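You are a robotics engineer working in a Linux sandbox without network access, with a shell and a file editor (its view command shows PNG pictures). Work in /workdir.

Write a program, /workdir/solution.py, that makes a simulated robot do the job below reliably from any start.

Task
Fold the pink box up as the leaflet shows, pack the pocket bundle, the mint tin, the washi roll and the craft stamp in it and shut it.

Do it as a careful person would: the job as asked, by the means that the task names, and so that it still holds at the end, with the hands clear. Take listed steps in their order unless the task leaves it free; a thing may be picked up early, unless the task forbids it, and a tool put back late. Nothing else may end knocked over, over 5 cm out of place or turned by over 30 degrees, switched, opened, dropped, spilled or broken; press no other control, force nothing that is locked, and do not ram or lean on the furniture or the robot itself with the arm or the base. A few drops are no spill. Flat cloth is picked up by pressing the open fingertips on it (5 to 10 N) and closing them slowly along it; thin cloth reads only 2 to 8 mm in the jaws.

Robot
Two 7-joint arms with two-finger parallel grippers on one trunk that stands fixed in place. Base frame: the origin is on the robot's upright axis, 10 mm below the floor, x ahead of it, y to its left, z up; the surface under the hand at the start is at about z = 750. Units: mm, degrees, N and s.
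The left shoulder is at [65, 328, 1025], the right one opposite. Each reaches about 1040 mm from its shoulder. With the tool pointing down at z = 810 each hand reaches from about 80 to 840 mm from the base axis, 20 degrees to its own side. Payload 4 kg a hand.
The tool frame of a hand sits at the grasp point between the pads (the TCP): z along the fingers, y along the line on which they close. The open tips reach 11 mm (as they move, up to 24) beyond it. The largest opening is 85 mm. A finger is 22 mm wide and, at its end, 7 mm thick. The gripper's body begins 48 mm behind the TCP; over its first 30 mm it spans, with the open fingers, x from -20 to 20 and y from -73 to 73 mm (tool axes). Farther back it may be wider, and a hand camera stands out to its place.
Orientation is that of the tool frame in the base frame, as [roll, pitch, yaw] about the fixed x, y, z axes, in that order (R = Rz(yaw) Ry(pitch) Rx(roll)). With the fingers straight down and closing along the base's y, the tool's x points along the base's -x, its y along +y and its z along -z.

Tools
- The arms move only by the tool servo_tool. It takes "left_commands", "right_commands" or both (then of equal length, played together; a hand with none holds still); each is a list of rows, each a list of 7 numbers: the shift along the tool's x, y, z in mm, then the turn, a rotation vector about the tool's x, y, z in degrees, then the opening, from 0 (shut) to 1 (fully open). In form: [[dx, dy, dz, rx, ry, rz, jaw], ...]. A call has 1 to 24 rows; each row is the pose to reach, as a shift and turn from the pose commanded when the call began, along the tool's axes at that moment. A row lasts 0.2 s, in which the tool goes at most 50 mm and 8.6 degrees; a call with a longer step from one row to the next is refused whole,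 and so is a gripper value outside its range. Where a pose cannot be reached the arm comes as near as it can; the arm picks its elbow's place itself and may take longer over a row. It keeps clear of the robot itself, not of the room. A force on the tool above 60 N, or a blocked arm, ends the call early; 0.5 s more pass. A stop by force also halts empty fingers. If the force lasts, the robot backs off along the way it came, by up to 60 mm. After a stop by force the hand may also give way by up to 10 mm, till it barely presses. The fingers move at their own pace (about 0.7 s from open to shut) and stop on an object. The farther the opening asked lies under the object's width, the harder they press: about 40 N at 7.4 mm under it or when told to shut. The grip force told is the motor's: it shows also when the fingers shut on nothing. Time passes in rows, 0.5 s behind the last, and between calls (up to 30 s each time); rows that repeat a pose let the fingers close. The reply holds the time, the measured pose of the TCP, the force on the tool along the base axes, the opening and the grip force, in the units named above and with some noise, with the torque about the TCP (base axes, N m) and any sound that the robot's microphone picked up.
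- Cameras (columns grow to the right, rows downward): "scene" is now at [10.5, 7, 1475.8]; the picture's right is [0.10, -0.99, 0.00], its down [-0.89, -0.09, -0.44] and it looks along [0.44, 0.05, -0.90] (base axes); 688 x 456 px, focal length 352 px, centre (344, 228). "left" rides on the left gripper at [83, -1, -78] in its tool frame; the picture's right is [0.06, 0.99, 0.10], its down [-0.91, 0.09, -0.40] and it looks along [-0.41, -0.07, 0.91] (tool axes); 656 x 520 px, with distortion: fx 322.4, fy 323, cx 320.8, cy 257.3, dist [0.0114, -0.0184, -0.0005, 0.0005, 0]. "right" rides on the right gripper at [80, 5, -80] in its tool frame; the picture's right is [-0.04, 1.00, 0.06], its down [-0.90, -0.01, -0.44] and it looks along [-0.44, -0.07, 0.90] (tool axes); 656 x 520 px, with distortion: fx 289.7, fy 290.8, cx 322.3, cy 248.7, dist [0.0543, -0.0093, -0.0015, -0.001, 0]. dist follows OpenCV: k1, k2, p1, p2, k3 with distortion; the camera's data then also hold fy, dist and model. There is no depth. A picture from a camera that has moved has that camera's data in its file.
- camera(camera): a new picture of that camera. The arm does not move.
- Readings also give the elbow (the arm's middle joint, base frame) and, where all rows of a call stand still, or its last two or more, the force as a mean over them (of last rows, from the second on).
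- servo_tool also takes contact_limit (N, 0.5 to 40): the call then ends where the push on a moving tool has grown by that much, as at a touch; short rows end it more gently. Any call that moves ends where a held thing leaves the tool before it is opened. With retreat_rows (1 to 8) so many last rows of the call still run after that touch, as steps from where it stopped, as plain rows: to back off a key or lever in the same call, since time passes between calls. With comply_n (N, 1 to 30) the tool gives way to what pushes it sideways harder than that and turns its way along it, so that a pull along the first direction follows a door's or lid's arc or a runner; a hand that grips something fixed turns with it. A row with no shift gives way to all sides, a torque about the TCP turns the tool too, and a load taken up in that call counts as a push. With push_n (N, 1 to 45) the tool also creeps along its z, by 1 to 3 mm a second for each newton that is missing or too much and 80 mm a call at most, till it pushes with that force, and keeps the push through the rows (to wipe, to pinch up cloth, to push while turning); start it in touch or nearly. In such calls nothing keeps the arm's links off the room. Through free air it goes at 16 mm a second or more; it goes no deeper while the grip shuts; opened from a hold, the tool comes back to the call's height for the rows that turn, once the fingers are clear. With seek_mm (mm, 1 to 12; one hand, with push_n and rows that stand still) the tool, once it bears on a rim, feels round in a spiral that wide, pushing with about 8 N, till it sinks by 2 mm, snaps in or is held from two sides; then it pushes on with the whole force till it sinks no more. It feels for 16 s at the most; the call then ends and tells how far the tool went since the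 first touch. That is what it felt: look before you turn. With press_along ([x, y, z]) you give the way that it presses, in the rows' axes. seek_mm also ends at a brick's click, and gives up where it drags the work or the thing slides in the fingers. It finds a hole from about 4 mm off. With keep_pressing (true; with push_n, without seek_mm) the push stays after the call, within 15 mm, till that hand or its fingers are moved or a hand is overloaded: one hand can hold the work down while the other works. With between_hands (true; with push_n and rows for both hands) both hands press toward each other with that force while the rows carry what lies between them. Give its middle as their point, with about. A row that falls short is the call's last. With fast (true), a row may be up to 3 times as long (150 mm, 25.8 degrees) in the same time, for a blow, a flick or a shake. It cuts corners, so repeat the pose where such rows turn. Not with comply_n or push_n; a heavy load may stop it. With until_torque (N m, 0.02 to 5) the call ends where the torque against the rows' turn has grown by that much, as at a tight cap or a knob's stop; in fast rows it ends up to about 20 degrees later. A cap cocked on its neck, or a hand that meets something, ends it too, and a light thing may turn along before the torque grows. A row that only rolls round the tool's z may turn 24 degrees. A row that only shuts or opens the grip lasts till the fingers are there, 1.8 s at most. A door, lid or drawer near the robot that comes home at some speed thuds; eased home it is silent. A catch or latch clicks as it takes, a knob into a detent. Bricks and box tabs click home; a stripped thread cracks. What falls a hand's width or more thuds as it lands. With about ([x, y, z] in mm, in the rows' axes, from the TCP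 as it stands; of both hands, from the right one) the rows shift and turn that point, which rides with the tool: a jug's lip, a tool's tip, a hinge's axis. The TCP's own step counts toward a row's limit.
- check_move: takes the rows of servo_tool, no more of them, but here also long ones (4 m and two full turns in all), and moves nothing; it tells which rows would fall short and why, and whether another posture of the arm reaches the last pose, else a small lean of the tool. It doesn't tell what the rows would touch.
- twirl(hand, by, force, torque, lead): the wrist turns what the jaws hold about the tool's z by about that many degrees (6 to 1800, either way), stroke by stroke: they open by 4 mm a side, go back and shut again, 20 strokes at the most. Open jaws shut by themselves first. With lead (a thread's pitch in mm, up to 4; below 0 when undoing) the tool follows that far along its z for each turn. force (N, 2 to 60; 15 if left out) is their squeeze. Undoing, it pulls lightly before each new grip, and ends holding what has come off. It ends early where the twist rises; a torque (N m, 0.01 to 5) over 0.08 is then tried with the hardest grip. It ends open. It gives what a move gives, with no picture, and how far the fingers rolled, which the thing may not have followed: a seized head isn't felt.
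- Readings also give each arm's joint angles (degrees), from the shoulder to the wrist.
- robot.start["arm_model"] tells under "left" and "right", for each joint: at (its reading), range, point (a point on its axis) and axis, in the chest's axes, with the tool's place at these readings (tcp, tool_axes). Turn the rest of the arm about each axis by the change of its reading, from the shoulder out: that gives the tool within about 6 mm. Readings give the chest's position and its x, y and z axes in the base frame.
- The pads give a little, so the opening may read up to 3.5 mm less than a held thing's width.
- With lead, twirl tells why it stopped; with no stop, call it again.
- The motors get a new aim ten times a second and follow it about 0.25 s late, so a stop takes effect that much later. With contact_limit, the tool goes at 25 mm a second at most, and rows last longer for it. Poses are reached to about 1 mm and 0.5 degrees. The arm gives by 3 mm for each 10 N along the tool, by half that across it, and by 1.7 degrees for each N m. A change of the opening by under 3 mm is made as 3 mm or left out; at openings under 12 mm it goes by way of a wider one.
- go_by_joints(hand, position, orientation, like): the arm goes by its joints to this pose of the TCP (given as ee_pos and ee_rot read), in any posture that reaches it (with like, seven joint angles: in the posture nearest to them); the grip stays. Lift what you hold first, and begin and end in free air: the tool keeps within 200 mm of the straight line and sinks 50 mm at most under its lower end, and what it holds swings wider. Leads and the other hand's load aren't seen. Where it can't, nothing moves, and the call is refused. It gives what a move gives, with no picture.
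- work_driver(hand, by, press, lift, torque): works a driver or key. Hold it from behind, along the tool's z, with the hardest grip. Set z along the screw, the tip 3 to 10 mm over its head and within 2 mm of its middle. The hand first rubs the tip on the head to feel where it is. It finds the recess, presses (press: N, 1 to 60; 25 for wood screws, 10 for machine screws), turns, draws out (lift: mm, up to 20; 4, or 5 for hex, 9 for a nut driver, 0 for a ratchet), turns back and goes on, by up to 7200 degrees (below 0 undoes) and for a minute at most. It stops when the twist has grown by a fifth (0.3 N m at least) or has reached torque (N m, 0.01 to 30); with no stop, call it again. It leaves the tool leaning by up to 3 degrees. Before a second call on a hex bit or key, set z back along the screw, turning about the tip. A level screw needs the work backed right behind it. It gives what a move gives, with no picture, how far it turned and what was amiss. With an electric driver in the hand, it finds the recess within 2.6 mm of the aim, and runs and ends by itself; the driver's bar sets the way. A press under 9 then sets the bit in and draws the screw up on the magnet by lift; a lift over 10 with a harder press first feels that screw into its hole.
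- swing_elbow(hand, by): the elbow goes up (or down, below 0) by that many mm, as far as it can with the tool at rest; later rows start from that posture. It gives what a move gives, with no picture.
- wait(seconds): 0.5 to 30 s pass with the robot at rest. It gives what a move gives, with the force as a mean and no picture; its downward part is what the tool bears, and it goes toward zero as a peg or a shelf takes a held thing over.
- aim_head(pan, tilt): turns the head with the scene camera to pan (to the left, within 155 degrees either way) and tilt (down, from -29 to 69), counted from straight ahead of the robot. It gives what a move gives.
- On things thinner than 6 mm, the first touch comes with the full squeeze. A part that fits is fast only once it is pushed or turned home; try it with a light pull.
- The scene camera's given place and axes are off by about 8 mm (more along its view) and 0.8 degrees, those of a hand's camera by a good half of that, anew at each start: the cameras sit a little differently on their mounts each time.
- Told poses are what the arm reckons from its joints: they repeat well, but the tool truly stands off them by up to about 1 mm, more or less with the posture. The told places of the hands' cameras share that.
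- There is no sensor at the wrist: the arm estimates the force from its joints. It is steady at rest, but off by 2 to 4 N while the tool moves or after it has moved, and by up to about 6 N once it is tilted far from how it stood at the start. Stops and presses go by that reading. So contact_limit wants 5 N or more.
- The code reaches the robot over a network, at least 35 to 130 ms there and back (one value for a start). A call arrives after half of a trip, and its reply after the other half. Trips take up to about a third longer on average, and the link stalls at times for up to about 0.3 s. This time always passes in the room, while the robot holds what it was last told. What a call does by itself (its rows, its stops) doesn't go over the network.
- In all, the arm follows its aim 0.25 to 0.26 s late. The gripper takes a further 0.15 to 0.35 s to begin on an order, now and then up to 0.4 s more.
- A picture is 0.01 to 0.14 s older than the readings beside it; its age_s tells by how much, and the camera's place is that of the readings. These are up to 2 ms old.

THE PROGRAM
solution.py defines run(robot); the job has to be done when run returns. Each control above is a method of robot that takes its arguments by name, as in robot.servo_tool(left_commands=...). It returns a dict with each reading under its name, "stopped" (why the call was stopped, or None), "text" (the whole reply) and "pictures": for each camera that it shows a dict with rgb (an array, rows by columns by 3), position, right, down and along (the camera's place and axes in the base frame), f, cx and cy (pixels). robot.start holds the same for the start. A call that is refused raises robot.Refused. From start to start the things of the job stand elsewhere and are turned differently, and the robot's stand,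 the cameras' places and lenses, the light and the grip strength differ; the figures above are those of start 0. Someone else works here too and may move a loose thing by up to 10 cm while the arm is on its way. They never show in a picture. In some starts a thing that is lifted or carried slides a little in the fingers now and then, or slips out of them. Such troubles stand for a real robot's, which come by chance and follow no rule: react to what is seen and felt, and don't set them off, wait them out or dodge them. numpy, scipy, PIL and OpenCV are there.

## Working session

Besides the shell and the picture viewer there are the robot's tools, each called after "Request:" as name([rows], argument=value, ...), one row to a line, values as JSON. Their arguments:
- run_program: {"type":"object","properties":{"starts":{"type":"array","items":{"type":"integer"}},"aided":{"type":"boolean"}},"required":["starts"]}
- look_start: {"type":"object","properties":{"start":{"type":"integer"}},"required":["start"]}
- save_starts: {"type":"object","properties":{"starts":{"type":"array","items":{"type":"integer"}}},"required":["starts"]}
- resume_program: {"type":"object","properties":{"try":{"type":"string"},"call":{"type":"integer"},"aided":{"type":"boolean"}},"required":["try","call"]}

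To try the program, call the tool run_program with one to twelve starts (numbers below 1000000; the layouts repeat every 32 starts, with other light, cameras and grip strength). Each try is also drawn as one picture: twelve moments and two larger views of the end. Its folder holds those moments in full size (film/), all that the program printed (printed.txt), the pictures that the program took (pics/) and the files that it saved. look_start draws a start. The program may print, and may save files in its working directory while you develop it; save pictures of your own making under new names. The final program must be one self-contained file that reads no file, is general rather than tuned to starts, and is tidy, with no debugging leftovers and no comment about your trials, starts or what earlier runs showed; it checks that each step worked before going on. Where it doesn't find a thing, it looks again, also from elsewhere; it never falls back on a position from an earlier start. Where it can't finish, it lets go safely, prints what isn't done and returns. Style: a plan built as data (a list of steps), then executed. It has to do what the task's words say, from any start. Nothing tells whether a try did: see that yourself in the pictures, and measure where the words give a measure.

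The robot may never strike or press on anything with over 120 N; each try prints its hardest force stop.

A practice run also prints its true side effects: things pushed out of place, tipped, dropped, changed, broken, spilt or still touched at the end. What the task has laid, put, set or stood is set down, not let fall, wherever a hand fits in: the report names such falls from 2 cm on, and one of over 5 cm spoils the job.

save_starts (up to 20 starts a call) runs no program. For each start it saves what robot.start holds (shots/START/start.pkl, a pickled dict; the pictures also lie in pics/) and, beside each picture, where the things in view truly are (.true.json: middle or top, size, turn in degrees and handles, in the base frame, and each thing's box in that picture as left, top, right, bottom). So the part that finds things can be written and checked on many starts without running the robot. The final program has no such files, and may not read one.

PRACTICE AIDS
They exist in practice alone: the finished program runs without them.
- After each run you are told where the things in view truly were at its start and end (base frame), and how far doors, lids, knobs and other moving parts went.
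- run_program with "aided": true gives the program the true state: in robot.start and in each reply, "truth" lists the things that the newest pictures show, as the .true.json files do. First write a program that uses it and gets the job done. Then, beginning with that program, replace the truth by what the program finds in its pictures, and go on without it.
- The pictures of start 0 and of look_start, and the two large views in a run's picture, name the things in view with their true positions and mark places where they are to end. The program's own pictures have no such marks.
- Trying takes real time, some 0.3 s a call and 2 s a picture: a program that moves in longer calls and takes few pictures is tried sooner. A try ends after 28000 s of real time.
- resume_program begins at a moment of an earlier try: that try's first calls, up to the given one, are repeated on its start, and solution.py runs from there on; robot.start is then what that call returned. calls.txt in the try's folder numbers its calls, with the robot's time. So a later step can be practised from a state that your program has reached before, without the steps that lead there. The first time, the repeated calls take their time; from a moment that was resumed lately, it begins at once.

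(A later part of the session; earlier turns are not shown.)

```bash
cd /workdir; ls; ls dev runs | head -80; cat dev/lib2.py
```

```text
dev
pics
runs
shots
solution.py
start0
v
dev:
exp_roll.py
fitc.py
kin.py
lib0.py
lib1.py
lib2.py
log.sh
mont.py
ortho.py
vis.py

runs:
003_start21
004_start21
005_start3
006_start3
007_start3
008_start3
009_start3
010_start3
011_start3
012_start3
013_start3
014_start3
015_start3
016_start3
017_start3
018_start3
019_start3
020_start3
021_start3
022_start3
023_start3
024_start3
025_start3
026_start3
027_start3
028_start3
029_start3
030_start3
031_start3
032_start3
033_start3
import numpy as np, cv2, pickle, json
from scipy.spatial.transform import Rotation as Rot
_log=open('log.txt','w')
def print(*a): _log.write(' '.join(str(x) for x in a)+'\n'); _log.flush()
def V(*a): return np.array(a,float)
EX,EY,EZ=np.eye(3)
def sin(a): return np.sin(np.radians(a))
def cos(a): return np.cos(np.radians(a))
def unit(v):
    v=np.asarray(v,float); return v/np.linalg.norm(v)
def rot(axis,deg): return Rot.from_rotvec(unit(axis)*np.radians(deg)).as_matrix()
def span(a,b,step): return np.linspace(a,b,int(np.ceil(abs(b-a)/step))+1)
DOWN=np.diag([1.,-1,-1])
def ori(yaw=0,lx=0,ly=0):
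    "tool down, yawed, its body leaning toward +X by lx and +Y by ly"
    return Rot.from_rotvec(np.radians([-ly,lx,0])).as_matrix()@rot([0,0,1],yaw)@DOWN
def things(r):
    t=r.get('truth',[]); t=t['things'] if isinstance(t,dict) else t
    return {x['name'].replace('pink box ',''):x for x in t}
def extra(r):
    return ' | '.join(l for l in r['text'].split('\n') if l and not l.startswith(('clock','stops so far','left_','right_','chest','head pan','left joints allow','right joints allow')))
PIV={'left side':(81.5,0),'right side':(-81.5,0),'front wall':(0,76.5),'back wall':(0,-76.5)}
def true_frame(r):
    T=things(r); A=[];B=[]
    for k,v in PIV.items():
        if k in T: A.append(v);B.append(T[k]['pivot'][:2])
    A.append((0,0));B.append(T['pink box']['centre'][:2])
    A=np.array(A,float);B=np.array(B,float)
    Z=rot([0,0,1],T['pink box']['yaw']-180)
    c=(B-A@Z[:2,:2].T).mean(0)
    return np.array([*c,(T['pink box']['foot_top_z'][0]+T['pink box']['centre'][2]-1.5)/2]),Z
def tipz(j):
    return -33.2+np.sqrt(57.5**2-(42.7*j-5.7)**2)
JP=np.array([[60.1,329.9,896.3],[60.1,335.3,1024.7],[60.1,341.6,1235.1],[60,335.2,1445.4],[60,328.9,1653.8],[60,328.6,1759.8],[60,328.5,1927.3],[60,328.4,2069.3]])
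JA=np.array([[0,0,-1],[0,1,0],[0,0,1],[0,1,0],[0,0,1],[0,1,0],[0,0,1.]])
def give(h,q):
    R=np.eye(3);t=np.zeros(3);P=[];A=[]
    for p,a,x in zip(JP,JA,q):
        P.append(R@p+t);A.append(R@a); r=rot(a,x); t=t+R@(p-r@p); R=R@r
    tip=R@(JP[7]+24*EZ)+t; J=np.cross(A,tip-np.array(P)).T/1000; z=R[:,2]
    C=J@np.diag([1.1]*4+[1.5]*3)@J.T+.15*np.eye(3)+.16*np.outer(z,z)
    M=np.diag([1,1 if h=='left' else -1,1])
    return M@C@M
class Bot:
    def __init__(s,robot,z=None):
        s.r=robot; s.last=robot.start; s.p={}; s.R={}; s.j={}; s.z=z
        if 'left_ee_pos' not in s.last: s.wait(.5)
        for h in ('left','right'):
            s.sync(h)
            if np.linalg.norm(s.last[h+'_force'])>5: s.p[h]-=give(h,s.last[h+'_joint angles'])@s.last[h+'_force']
            s.j[h]=min(1,max(0,s.last[h+'_finger_gap']/85)); s.j[h]*=s.j[h]>.02
        if 'pink box' not in things(s.last): s.look()
        s.frame()
    def frame(s):
        s.c,s.Z=true_frame(s.last)
        if s.z: s.c[2]=s.z
    def W(s,p): return s.c+s.Z@np.array(p,float)
    def sync(s,h):
        s.p[h]=np.array(s.last[h+'_ee_pos'],float)
        s.R[h]=Rot.from_euler('xyz',s.last[h+'_ee_rot'],degrees=True).as_matrix()
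    def local(s,h):
        R=Rot.from_euler('xyz',s.last[h+'_ee_rot'],degrees=True).as_matrix()
        return s.Z.T@(np.array(s.last[h+'_ee_pos'])+R[:,2]*tipz(np.clip(s.last[h+'_finger_gap']/85,0,1))-s.c)
    def F(s,h): return s.Z.T@np.array(s.last[h+'_force'])
    def cmd(s,h): return s.Z.T@(s.p[h]+s.R[h][:,2]*tipz(s.j[h])-s.c)
    def rows(s,h,way,v=45,w=8):
        "way: dicts p (tip middle, box frame), R, f (force exerted), g (gap mm), v"
        C=give(h,s.last[h+'_joint angles']); p0,R0,j0=s.p[h],s.R[h],s.j[h]; P=[]
        for x in way:
            if not isinstance(x,dict): x=dict(p=x)
            R=s.Z@x['R'] if x.get('R') is not None else R0; j=x['g']/85 if 'g' in x else j0
            p=s.W(x['p'])-R[:,2]*tipz(j)+C@s.Z@np.array(x.get('f',(0,0,0)),float) if 'p' in x else p0
            rv=Rot.from_matrix(R0.T@R).as_rotvec()
            n=int(max(x.get('n',1),np.ceil(np.linalg.norm(p-p0)/x.get('v',v)),np.ceil(np.degrees(np.linalg.norm(rv))/w)))
            P+=[(p0+(p-p0)*k/n,R0@Rot.from_rotvec(rv*k/n).as_matrix(),j) for k in range(1,n+1)]
            p0,R0,j0=p,R,j
        return P
    def play(s,PP,**kw):
        n=max(len(P) for P in PP.values()); PP={h:P+[P[-1]]*(n-len(P)) for h,P in PP.items()}
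        i=0
        while i<n:
            a={}
            for h,P in PP.items():
                c=P[i:i+24]
                a[h+'_commands']=[[float(x) for x in [*(s.R[h].T@(p-s.p[h])),*np.degrees(Rot.from_matrix(s.R[h].T@B).as_rotvec()),j]] for p,B,j in c]
                s.p[h],s.R[h],s.j[h]=c[-1]
            s.last=s.r.servo_tool(**a,**kw)
            ex=extra(s.last); st=s.last['stopped']
            if ex: print('   NOTE',ex[:200].replace('the commanded pose is now the measured one',''),[s.last[h+'_joint angles'] for h in PP] if 'short' in ex else '')
            if st and 'held thing left' in ex:
                for h in ('left','right'):
                    PP.setdefault(h,[(s.p[h],s.R[h],s.j[h])]*n); s.sync(h)
                i+=int(ex.split('in row ')[1].split()[0])-1; continue
            if st or 'short' in ex or 'push_n' in kw:
                for h in (('left','right') if st else PP): s.sync(h)
                if st: break
            i+=24
    def go(s,h,*way,v=45,w=8,**kw): s.play({h:s.rows(h,way,v,w)},**kw)
    def up(s,h,z=90):
        p=s.local(h); s.go(h,dict(p=p,v=8),(p[0],p[1],max(z,p[2])))
    def hop(s,h,p,R,z=90,g=0):
        q=s.local(h); z=max(z,p[2])
        s.go(h,dict(p=q,v=8),(q[0],q[1],max(z,q[2])),dict(p=(p[0],p[1],z),R=R,g=g),dict(p=p,v=30))
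    def press(s,h,x,y,R,f=35,z=90):
        s.hop(h,(x,y,10),R,z)
        s.go(h,dict(p=(x,y,3),v=4),dict(p=(x,y,3),f=(0,0,-f),v=5))
        s.show('press',h)
    def home(s,h,p):
        s.last=s.r.go_by_joints(hand=h,position=p,orientation=[180,0,0],like=[0,20,0,90,0,70,0]); s.sync(h)
    def look(s,cam='scene'): s.last={**s.last,**s.r.camera(camera=cam)}
    def wait(s,t): s.last=s.r.wait(seconds=t)
    def ang(s,k): return things(s.last)[k]['now']
    def show(s,tag,h=None):
        r=s.last; T=things(r); o=f"{tag} t={r['clock']:.0f}"
        for k in ([h] if h in('left','right') else ['left','right'] if h else []): o+=f" {k[0]}:{s.local(k).round(1).tolist()} F{s.F(k).round().astype(int).tolist()}".replace(', ',',')+(f" g{r[k+'_finger_gap']}" if r[k+'_finger_gap']>1 else '')
        if 'pink box' in T: o+=f" box{T['pink box']['centre']} {T['pink box']['yaw']}".replace('.0','').replace(', ',',')+(f" tilt{T['pink box']['tilt']}" if T['pink box']['tilt'] else '')
        A={''.join(w[0] for w in k.split()):v['now'] for k,v in sorted(T.items()) if 'now' in v}
        old=getattr(s,'old',{}); ch={k:v for k,v in A.items() if abs(v-old.get(k,0))>.9}; s.old={**old,**ch}
        print(o+' '+' '.join(f"{k}={v:.0f}" for k,v in ch.items()))
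def lift_edge(b,h,H,u,L,R,force=14,half=11,top=50,T=4.5,chunk=24):
    H=V(*H,0);u=V(*u,0)
    P=lambda a,z: H+u*(a+half)+EZ*z
    b.hop(h,P(L+6,4),R,70)
    b.go(h,P(L+5,-.5),dict(p=P(L,0),f=-2*EZ),dict(p=P(L,0),f=-force*u-2*EZ),v=4); b.show('edge',h)
    L1=L
    for i in range(3):
        L0,L1=L1,(b.local(h)-H)@u-half
        if L0-L1<1.2: break
        b.go(h,dict(p=P(L1,0),f=-force*u-2*EZ),v=4); b.show('edge',h)
    way=[]
    for a in span(0,top,150/L):
        d=u*cos(a)+EZ*sin(a); n=EZ*cos(a)-u*sin(a)
        way.append(dict(p=P(L1-L,0)+L*d,f=-force*d+min(T,T*a/14)*n))
    for i in range(0,len(way),chunk):
        b.go(h,*way[i:i+chunk]); b.show('stroke1',h)
        ok=b.F(h)@u>3
        if not ok: break
    b.go(h,P(L*cos(top)+3,L*sin(top)+5),P(L+6,L*sin(top)),P(L+6,2),v=12); b.show('rest'); b.frame(); return ok
def fold_over(b,h,H,u,L,top,hold,half=11,T=4):
    H=V(*H,0);u=V(*u,0)
    P=lambda a,z: H+u*(a+half)+EZ*z
    r=L-13
    way=[dict(p=P(L*cos(a)+1.5*sin(a),max(1.5,L*sin(a)-13)),f=-T*u) for a in span(15,90,7.5)]
    way+=[dict(p=P(r*cos(a)+1.5*sin(a),1.5+r*sin(a)-1.5*cos(a)),f=T*L/r*(EZ*cos(a)-u*sin(a))) for a in span(90,top,10)[1:]]
    b.go(h,*way); b.show('stroke2',h)
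    if hold: b.wait(hold); b.show('held',h)
    b.go(h,*[x['p'] for x in way[:6:-2]],P(L*.6,L+20)); b.show('rest'); b.frame()
def fold_ear(b,h,sx,sy,top=150,hold=0,z=7,r=42,turn=True):
    H=V(81.5*sx,73.5*sy,z); way=[]
    for a in span(-30,top,10):
        yaw=-sx*sy*(180-top)*np.clip((a-45)/45,0,1)*turn
        R=ori(yaw)
        d=V(-sx*sin(a),sy*cos(a),0); n=V(sx*cos(a),sy*sin(a),0)
        sup=11*abs(n@R[:,0])+12*abs(n@R[:,1])
        way.append(dict(p=H+r*d+(1.5+sup)*n,R=R,f=-n*2))
    b.hop(h,way[0]['p'],ori(),75)
    b.go(h,*way[:8]); b.show('ear 40',h)
    b.go(h,*way[8:13]); b.show('ear 90',h)
    b.go(h,*way[13:]); b.show('ear',h)
    if hold: b.wait(hold)
    back=way[:8:-2]
    b.go(h,*back,dict(p=V(*back[-1]['p'][:2],75))); b.show('ear rest'); b.frame()
```

```bash
cd /workdir; cat dev/exp_roll.py; cat dev/log.sh; cat dev/vis.py; cat dev/kin.py; cat dev/mont.py; tail -60 solution.py
```

```text
import numpy as np, cv2, pickle, json
from scipy.spatial.transform import Rotation as Rot
_log=open('log.txt','w')
def print(*a): _log.write(' '.join(str(x) for x in a)+'\n'); _log.flush()
def V(*a): return np.array(a,float)
EX,EY,EZ=np.eye(3)
def sin(a): return np.sin(np.radians(a))
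def cos(a): return np.cos(np.radians(a))
def unit(v):
    v=np.asarray(v,float); return v/np.linalg.norm(v)
def rot(axis,deg): return Rot.from_rotvec(unit(axis)*np.radians(deg)).as_matrix()
def span(a,b,step): return np.linspace(a,b,int(np.ceil(abs(b-a)/step))+1)
DOWN=np.diag([1.,-1,-1])
def ori(yaw=0,lx=0,ly=0):
    "tool down, yawed, its body leaning toward +X by lx and +Y by ly"
    return Rot.from_rotvec(np.radians([-ly,lx,0])).as_matrix()@rot([0,0,1],yaw)@DOWN
def things(r):
    t=r.get('truth',[]); t=t['things'] if isinstance(t,dict) else t
    return {x['name'].replace('pink box ',''):x for x in t}
def extra(r):
    return ' | '.join(l for l in r['text'].split('\n') if l and not l.startswith(('clock','stops so far','left_','right_','chest','head pan','left joints allow','right joints allow')))
PIV={'left side':(81.5,0),'right side':(-81.5,0),'front wall':(0,76.5),'back wall':(0,-76.5)}
def true_frame(r):
    T=things(r); A=[];B=[]
    for k,v in PIV.items():
        if k in T: A.append(v);B.append(T[k]['pivot'][:2])
    A.append((0,0));B.append(T['pink box']['centre'][:2])
    A=np.array(A,float);B=np.array(B,float)
    Z=rot([0,0,1],T['pink box']['yaw']-180)
    c=(B-A@Z[:2,:2].T).mean(0)
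    return np.array([*c,(T['pink box']['foot_top_z'][0]+T['pink box']['centre'][2]-1.5)/2]),Z
def tipz(j):
    return -33.2+np.sqrt(57.5**2-(42.7*j-5.7)**2)
JP=np.array([[60.1,329.9,896.3],[60.1,335.3,1024.7],[60.1,341.6,1235.1],[60,335.2,1445.4],[60,328.9,1653.8],[60,328.6,1759.8],[60,328.5,1927.3],[60,328.4,2069.3]])
JA=np.array([[0,0,-1],[0,1,0],[0,0,1],[0,1,0],[0,0,1],[0,1,0],[0,0,1.]])
def give(h,q):
    R=np.eye(3);t=np.zeros(3);P=[];A=[]
    for p,a,x in zip(JP,JA,q):
        P.append(R@p+t);A.append(R@a); r=rot(a,x); t=t+R@(p-r@p); R=R@r
    tip=R@(JP[7]+24*EZ)+t; J=np.cross(A,tip-np.array(P)).T/1000; z=R[:,2]
    C=J@np.diag([1.1]*4+[1.5]*3)@J.T+.15*np.eye(3)+.16*np.outer(z,z)
    M=np.diag([1,1 if h=='left' else -1,1])
    return M@C@M
class Bot:
    def __init__(s,robot,z=None):
        s.r=robot; s.last=robot.start; s.p={}; s.R={}; s.j={}; s.z=z
        if 'left_ee_pos' not in s.last: s.wait(.5)
        for h in ('left','right'):
            s.sync(h)
            if np.linalg.norm(s.last[h+'_force'])>5: s.p[h]-=give(h,s.last[h+'_joint angles'])@s.last[h+'_force']
            s.j[h]=min(1,max(0,s.last[h+'_finger_gap']/85)); s.j[h]*=s.j[h]>.02
        if 'pink box' not in things(s.last): s.look()
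        s.frame()
    def frame(s):
        s.c,s.Z=true_frame(s.last)
        if s.z: s.c[2]=s.z
    def W(s,p): return s.c+s.Z@np.array(p,float)
    def sync(s,h):
        s.p[h]=np.array(s.last[h+'_ee_pos'],float)
        s.R[h]=Rot.from_euler('xyz',s.last[h+'_ee_rot'],degrees=True).as_matrix()
    def local(s,h):
        R=Rot.from_euler('xyz',s.last[h+'_ee_rot'],degrees=True).as_matrix()
        return s.Z.T@(np.array(s.last[h+'_ee_pos'])+R[:,2]*tipz(np.clip(s.last[h+'_finger_gap']/85,0,1))-s.c)
    def F(s,h): return s.Z.T@np.array(s.last[h+'_force'])
    def cmd(s,h): return s.Z.T@(s.p[h]+s.R[h][:,2]*tipz(s.j[h])-s.c)
    def rows(s,h,way,v=45,w=8):
        "way: dicts p (tip middle, box frame), R, f (force exerted), g (gap mm), v"
        C=give(h,s.last[h+'_joint angles']); p0,R0,j0=s.p[h],s.R[h],s.j[h]; P=[]
        for x in way:
            if not isinstance(x,dict): x=dict(p=x)
            R=s.Z@x['R'] if x.get('R') is not None else R0; j=x['g']/85 if 'g' in x else j0
            p=s.W(x['p'])-R[:,2]*tipz(j)+C@s.Z@np.array(x.get('f',(0,0,0)),float) if 'p' in x else p0
            rv=Rot.from_matrix(R0.T@R).as_rotvec()
            n=int(max(x.get('n',1),np.ceil(np.linalg.norm(p-p0)/x.get('v',v)),np.ceil(np.degrees(np.linalg.norm(rv))/w)))
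            P+=[(p0+(p-p0)*k/n,R0@Rot.from_rotvec(rv*k/n).as_matrix(),j) for k in range(1,n+1)]
            p0,R0,j0=p,R,j
        return P
    def play(s,PP,**kw):
        n=max(len(P) for P in PP.values()); PP={h:P+[P[-1]]*(n-len(P)) for h,P in PP.items()}
        i=0
        while i<n:
            a={}
            for h,P in PP.items():
                c=P[i:i+24]
                a[h+'_commands']=[[float(x) for x in [*(s.R[h].T@(p-s.p[h])),*np.degrees(Rot.from_matrix(s.R[h].T@B).as_rotvec()),j]] for p,B,j in c]
                s.p[h],s.R[h],s.j[h]=c[-1]
            s.last=s.r.servo_tool(**a,**kw)
            ex=extra(s.last); st=s.last['stopped']
            if ex: print('   NOTE',ex[:200].replace('the commanded pose is now the measured one',''),[s.last[h+'_joint angles'] for h in PP] if 'short' in ex else '')
            if st and 'held thing left' in ex:
                for h in ('left','right'):
                    PP.setdefault(h,[(s.p[h],s.R[h],s.j[h])]*n); s.sync(h)
                i+=int(ex.split('in row ')[1].split()[0])-1; continue
            if st or 'short' in ex or 'push_n' in kw:
                for h in (('left','right') if st else PP): s.sync(h)
                if st: break
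            i+=24
    def go(s,h,*way,v=45,w=8,**kw): s.play({h:s.rows(h,way,v,w)},**kw)
    def up(s,h,z=90):
        p=s.local(h); s.go(h,dict(p=p,v=8),(p[0],p[1],max(z,p[2])))
    def hop(s,h,p,R,z=90,g=0):
        q=s.local(h); z=max(z,p[2])
        s.go(h,dict(p=q,v=8),(q[0],q[1],max(z,q[2])),dict(p=(p[0],p[1],z),R=R,g=g),dict(p=p,v=30))
    def press(s,h,x,y,R,f=35,z=90):
        s.hop(h,(x,y,10),R,z)
        s.go(h,dict(p=(x,y,3),v=4),dict(p=(x,y,3),f=(0,0,-f),v=5))
        s.show('press',h)
    def home(s,h,p):
        s.last=s.r.go_by_joints(hand=h,position=p,orientation=[180,0,0],like=[0,20,0,90,0,70,0]); s.sync(h)
    def look(s,cam='scene'): s.last={**s.last,**s.r.camera(camera=cam)}
    def wait(s,t): s.last=s.r.wait(seconds=t)
    def ang(s,k): return things(s.last)[k]['now']
    def show(s,tag,h=None):
        r=s.last; T=things(r); o=f"{tag} t={r['clock']:.0f}"
        for k in ([h] if h in('left','right') else ['left','right'] if h else []): o+=f" {k[0]}:{s.local(k).round(1).tolist()} F{s.F(k).round().astype(int).tolist()}".replace(', ',',')+(f" g{r[k+'_finger_gap']}" if r[k+'_finger_gap']>1 else '')
        if 'pink box' in T: o+=f" box{T['pink box']['centre']} {T['pink box']['yaw']}".replace('.0','').replace(', ',',')+(f" tilt{T['pink box']['tilt']}" if T['pink box']['tilt'] else '')
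        A={''.join(w[0] for w in k.split()):v['now'] for k,v in sorted(T.items()) if 'now' in v}
        old=getattr(s,'old',{}); ch={k:v for k,v in A.items() if abs(v-old.get(k,0))>.9}; s.old={**old,**ch}
        print(o+' '+' '.join(f"{k}={v:.0f}" for k,v in ch.items()))
def lift_edge(b,h,H,u,L,R,force=14,half=11,top=50,T=4.5,chunk=24):
    H=V(*H,0);u=V(*u,0)
    P=lambda a,z: H+u*(a+half)+EZ*z
    b.hop(h,P(L+6,4),R,70)
    b.go(h,P(L+5,-.5),dict(p=P(L,0),f=-2*EZ),dict(p=P(L,0),f=-force*u-2*EZ),v=4); b.show('edge',h)
    L1=L
    for i in range(3):
        L0,L1=L1,(b.local(h)-H)@u-half
        if L0-L1<1.2: break
        b.go(h,dict(p=P(L1,0),f=-force*u-2*EZ),v=4); b.show('edge',h)
    way=[]
    for a in span(0,top,150/L):
        d=u*cos(a)+EZ*sin(a); n=EZ*cos(a)-u*sin(a)
        way.append(dict(p=P(L1-L,0)+L*d,f=-force*d+min(T,T*a/14)*n))
    for i in range(0,len(way),chunk):
        b.go(h,*way[i:i+chunk]); b.show('stroke1',h)
        ok=b.F(h)@u>3
        if not ok: break
    b.go(h,P(L*cos(top)+3,L*sin(top)+5),P(L+6,L*sin(top)),P(L+6,2),v=12); b.show('rest'); b.frame(); return ok
def fold_over(b,h,H,u,L,top,hold,half=11,T=4):
    H=V(*H,0);u=V(*u,0)
    P=lambda a,z: H+u*(a+half)+EZ*z
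    r=L-13
    way=[dict(p=P(L*cos(a)+1.5*sin(a),max(1.5,L*sin(a)-13)),f=-T*u) for a in span(15,90,7.5)]
    way+=[dict(p=P(r*cos(a)+1.5*sin(a),1.5+r*sin(a)-1.5*cos(a)),f=T*L/r*(EZ*cos(a)-u*sin(a))) for a in span(90,top,10)[1:]]
    b.go(h,*way); b.show('stroke2',h)
    if hold: b.wait(hold); b.show('held',h)
    b.go(h,*[x['p'] for x in way[:6:-2]],P(L*.6,L+20)); b.show('rest'); b.frame()
def fold_ear(b,h,sx,sy,top=150,hold=0,z=7,r=42,turn=True):
    H=V(81.5*sx,73.5*sy,z); way=[]
    for a in span(-30,top,10):
        yaw=-sx*sy*(180-top)*np.clip((a-45)/45,0,1)*turn
        R=ori(yaw)
        d=V(-sx*sin(a),sy*cos(a),0); n=V(sx*cos(a),sy*sin(a),0)
        sup=11*abs(n@R[:,0])+12*abs(n@R[:,1])
        way.append(dict(p=H+r*d+(1.5+sup)*n,R=R,f=-n*2))
    b.hop(h,way[0]['p'],ori(),75)
    b.go(h,*way[:8]); b.show('ear 40',h)
    b.go(h,*way[8:13]); b.show('ear 90',h)
    b.go(h,*way[13:]); b.show('ear',h)
    if hold: b.wait(hold)
    back=way[:8:-2]
    b.go(h,*back,dict(p=V(*back[-1]['p'][:2],75))); b.show('ear rest'); b.frame()
def run(robot):
    b=Bot(robot,735.8); h='left'
    def P(y,z,g,lean=0,f=(0,0,0)):
        R=ori(0,0,-lean); return dict(p=V(-42,y,z)-R[:,1]*g/2,g=g,f=f,R=R)
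    b.hop(h,P(132,50,56)['p'],ori(),105,g=56)
    b.go(h,*[P(y,z,56,0,-2*EZ) for y,z in ((100,54),(80,60),(60,60),(43,55),(33,42))],v=6); b.show(f'top',h)
    for y,z,g,l in ((33,31,47,0),(38,21,42,4),(45,14,37,8),(53,12,30,8),(59,12,24,8),(64,12,19.5,8),(68.3,12,15.5,8)):
        b.go(h,dict(P(y,z,g,l),n=4)); b.show(f'g{g}',h)
        if b.F(h)[2]>15: return
    b.go(h,dict(P(70,13,9,2.5),n=5)); b.show(f'g9',h)
    for f in (8,16,24):
        b.go(h,dict(P(70,13,9,2.5,-f*EZ),n=3)); b.show(f'f',h)
    b.go(h,dict(P(70,13,9,2.5,-8*EZ),n=3))
    b.go(h,dict(g=20,n=6)); b.show('open',h)
    b.up(h,110)
    b.show('rest')
    b.up('right',110)
    b.look('left');b.look()
#!/bin/bash
d=$(ls -d /workdir/runs/* | tail -${1:-1} | head -1)
cat $d/log.txt; tail -1 $d/calls.txt; date +%T
import numpy as np,cv2,pickle,json
def proj(p,P):
    d=P-p['position']; z=np.maximum(d@p['along'],1e-3); x=d@p['right']/z; y=d@p['down']/z
    k1,k2,p1,p2,k3=p.get('dist',[0]*5); r2=np.minimum(x*x+y*y,3); f=1+k1*r2+k2*r2*r2
    xd=x*f+2*p1*x*y+p2*(r2+2*x*x); yd=y*f+p1*(r2+2*y*y)+2*p2*x*y
    return xd*p['f']+p['cx'],yd*p.get('fy',p['f'])+p['cy']
def truth(s):
    T={}
    for c in ['scene','left','right']:
        for t in json.load(open(f'/workdir/shots/{s}/pics/000_{c}.true.json'))['things']: T[t['name']]=t
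    return T
def start(s): return pickle.load(open(f'/workdir/shots/{s}/start.pkl','rb'))
import pickle,numpy as np
from scipy.spatial.transform import Rotation as Rot
d=pickle.load(open('/workdir/shots/3/start.pkl','rb'))
M=d['arm_model']; CH=np.array(d['chest position'])
def fk(h,q):
    m=M[h]; R=np.eye(3); t=np.zeros(3); pts=[];axs=[]
    for i in range(7):
        p=np.array(m['point'][i]); a=np.array(m['axis'][i]); a/=np.linalg.norm(a)
        pts.append(R@p+t+CH); axs.append(R@a)
        r=Rot.from_rotvec(a*np.radians(q[i]-m['at'][i])).as_matrix()
        t=t+R@(p-r@p); R=R@r
    return R@np.array(m['tcp'])+t+CH, R@np.array(m['tool_axes']).T, np.array(pts), np.array(axs)
if __name__=='__main__':
    np.set_printoptions(precision=2,suppress=True)
    for h in ('left','right'): print(*fk(h,np.zeros(7)),sep='\n')
    print(fk('left',[6.1, 90.5, -96.1, 86.4, 91.8, 71.8, 175.3])[:2])
import sys,numpy as np,cv2
# usage: mont.py out cols scale rot180 files...
out,cols,sc,r=sys.argv[1],int(sys.argv[2]),float(sys.argv[3]),int(sys.argv[4])
ims=[]
for f in sys.argv[5:]:
    im=cv2.imread(f)
    if r and 'scene' not in f: im=im[::-1,::-1].copy()
    im=cv2.resize(im,None,fx=sc,fy=sc,interpolation=cv2.INTER_AREA if sc<1 else cv2.INTER_CUBIC)
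    cv2.putText(im,f.split('/')[-1][:-4],(5,15),0,0.5,(0,255,255),1)
    ims.append(im)
H=max(i.shape[0] for i in ims);W=max(i.shape[1] for i in ims)
rows=(len(ims)+cols-1)//cols
M=np.zeros((rows*H,cols*W,3),np.uint8)
for k,i in enumerate(ims): M[k//cols*H:k//cols*H+i.shape[0],k%cols*W:k%cols*W+i.shape[1]]=i
cv2.imwrite(out,M)
    L1=L
    for i in range(3):
        L0,L1=L1,(b.local(h)-H)@u-half
        if L0-L1<1.2: break
        b.go(h,dict(p=P(L1,0),f=-force*u-2*EZ),v=4); b.show('edge',h)
    way=[]
    for a in span(0,top,150/L):
        d=u*cos(a)+EZ*sin(a); n=EZ*cos(a)-u*sin(a)
        way.append(dict(p=P(L1-L,0)+L*d,f=-force*d+min(T,T*a/14)*n))
    for i in range(0,len(way),chunk):
        b.go(h,*way[i:i+chunk]); b.show('stroke1',h)
        ok=b.F(h)@u>3
        if not ok: break
    b.go(h,P(L*cos(top)+3,L*sin(top)+5),P(L+6,L*sin(top)),P(L+6,2),v=12); b.show('rest'); b.frame(); return ok
def fold_over(b,h,H,u,L,top,hold,half=11,T=4):
    H=V(*H,0);u=V(*u,0)
    P=lambda a,z: H+u*(a+half)+EZ*z
    r=L-13
    way=[dict(p=P(L*cos(a)+1.5*sin(a),max(1.5,L*sin(a)-13)),f=-T*u) for a in span(15,90,7.5)]
    way+=[dict(p=P(r*cos(a)+1.5*sin(a),1.5+r*sin(a)-1.5*cos(a)),f=T*L/r*(EZ*cos(a)-u*sin(a))) for a in span(90,top,10)[1:]]
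    b.go(h,*way); b.show('stroke2',h)
    if hold: b.wait(hold); b.show('held',h)
    b.go(h,*[x['p'] for x in way[:6:-2]],P(L*.6,L+20)); b.show('rest'); b.frame()
def fold_ear(b,h,sx,sy,top=150,hold=0,z=7,r=42,turn=True):
    H=V(81.5*sx,73.5*sy,z); way=[]
    for a in span(-30,top,10):
        yaw=-sx*sy*(180-top)*np.clip((a-45)/45,0,1)*turn
        R=ori(yaw)
        d=V(-sx*sin(a),sy*cos(a),0); n=V(sx*cos(a),sy*sin(a),0)
        sup=11*abs(n@R[:,0])+12*abs(n@R[:,1])
        way.append(dict(p=H+r*d+(1.5+sup)*n,R=R,f=-n*2))
    b.hop(h,way[0]['p'],ori(),75)
    b.go(h,*way[:8]); b.show('ear 40',h)
    b.go(h,*way[8:13]); b.show('ear 90',h)
    b.go(h,*way[13:]); b.show('ear',h)
    if hold: b.wait(hold)
    back=way[:8:-2]
    b.go(h,*back,dict(p=V(*back[-1]['p'][:2],75))); b.show('ear rest'); b.frame()
def run(robot):
    b=Bot(robot,735.8); h='left'
    b.hop(h,(0,73,60),ori(),80)
    for f in (15,30):
        b.go(h,dict(p=(0,73,52),f=-f*EZ),v=3); b.show('top',h)
    b.wait(3); b.up(h,90); b.show('top')
    b.hop('right',(0,-330,130),ori(),130); b.look('right'); print(list(things(b.last)))
    if 'pink box' not in things(b.last): b.look()
    b.press('left',30,-180,ori(0,0,25),f=38); b.frame()
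    lift_edge(b,'right',(-77.2,-212),(-1,0),41,ori(0),force=15,T=5,top=55)
    fold_over(b,'right',(-77.2,-212),(-1,0),41,155,4)
    b.hop('right',(-100,-340,90),ori())
    b.press('left',-30,-180,ori(0,-8,25),z=15,f=38)
    b.hop('right',(135,-330,90),ori())
    lift_edge(b,'right',(77.2,-212),(1,0),41,ori(0),force=15,T=5,top=55)
    fold_over(b,'right',(77.2,-212),(1,0),41,160,4)
    b.hop('right',(100,-330,90),ori())
    b.press('left',0,-175,ori(0,0,25),z=15,f=38)
    lift_edge(b,'right',(0,-269),(0,-1),41,ori(-90),force=15,T=5.3,top=55)
    fold_over(b,'right',(0,-269),(0,-1),41,177,8)
    b.up('left',110); b.hop('left',(0,150,150),ori()); b.hop('right',(0,-330,150),ori())
    b.look('right');b.look()
```

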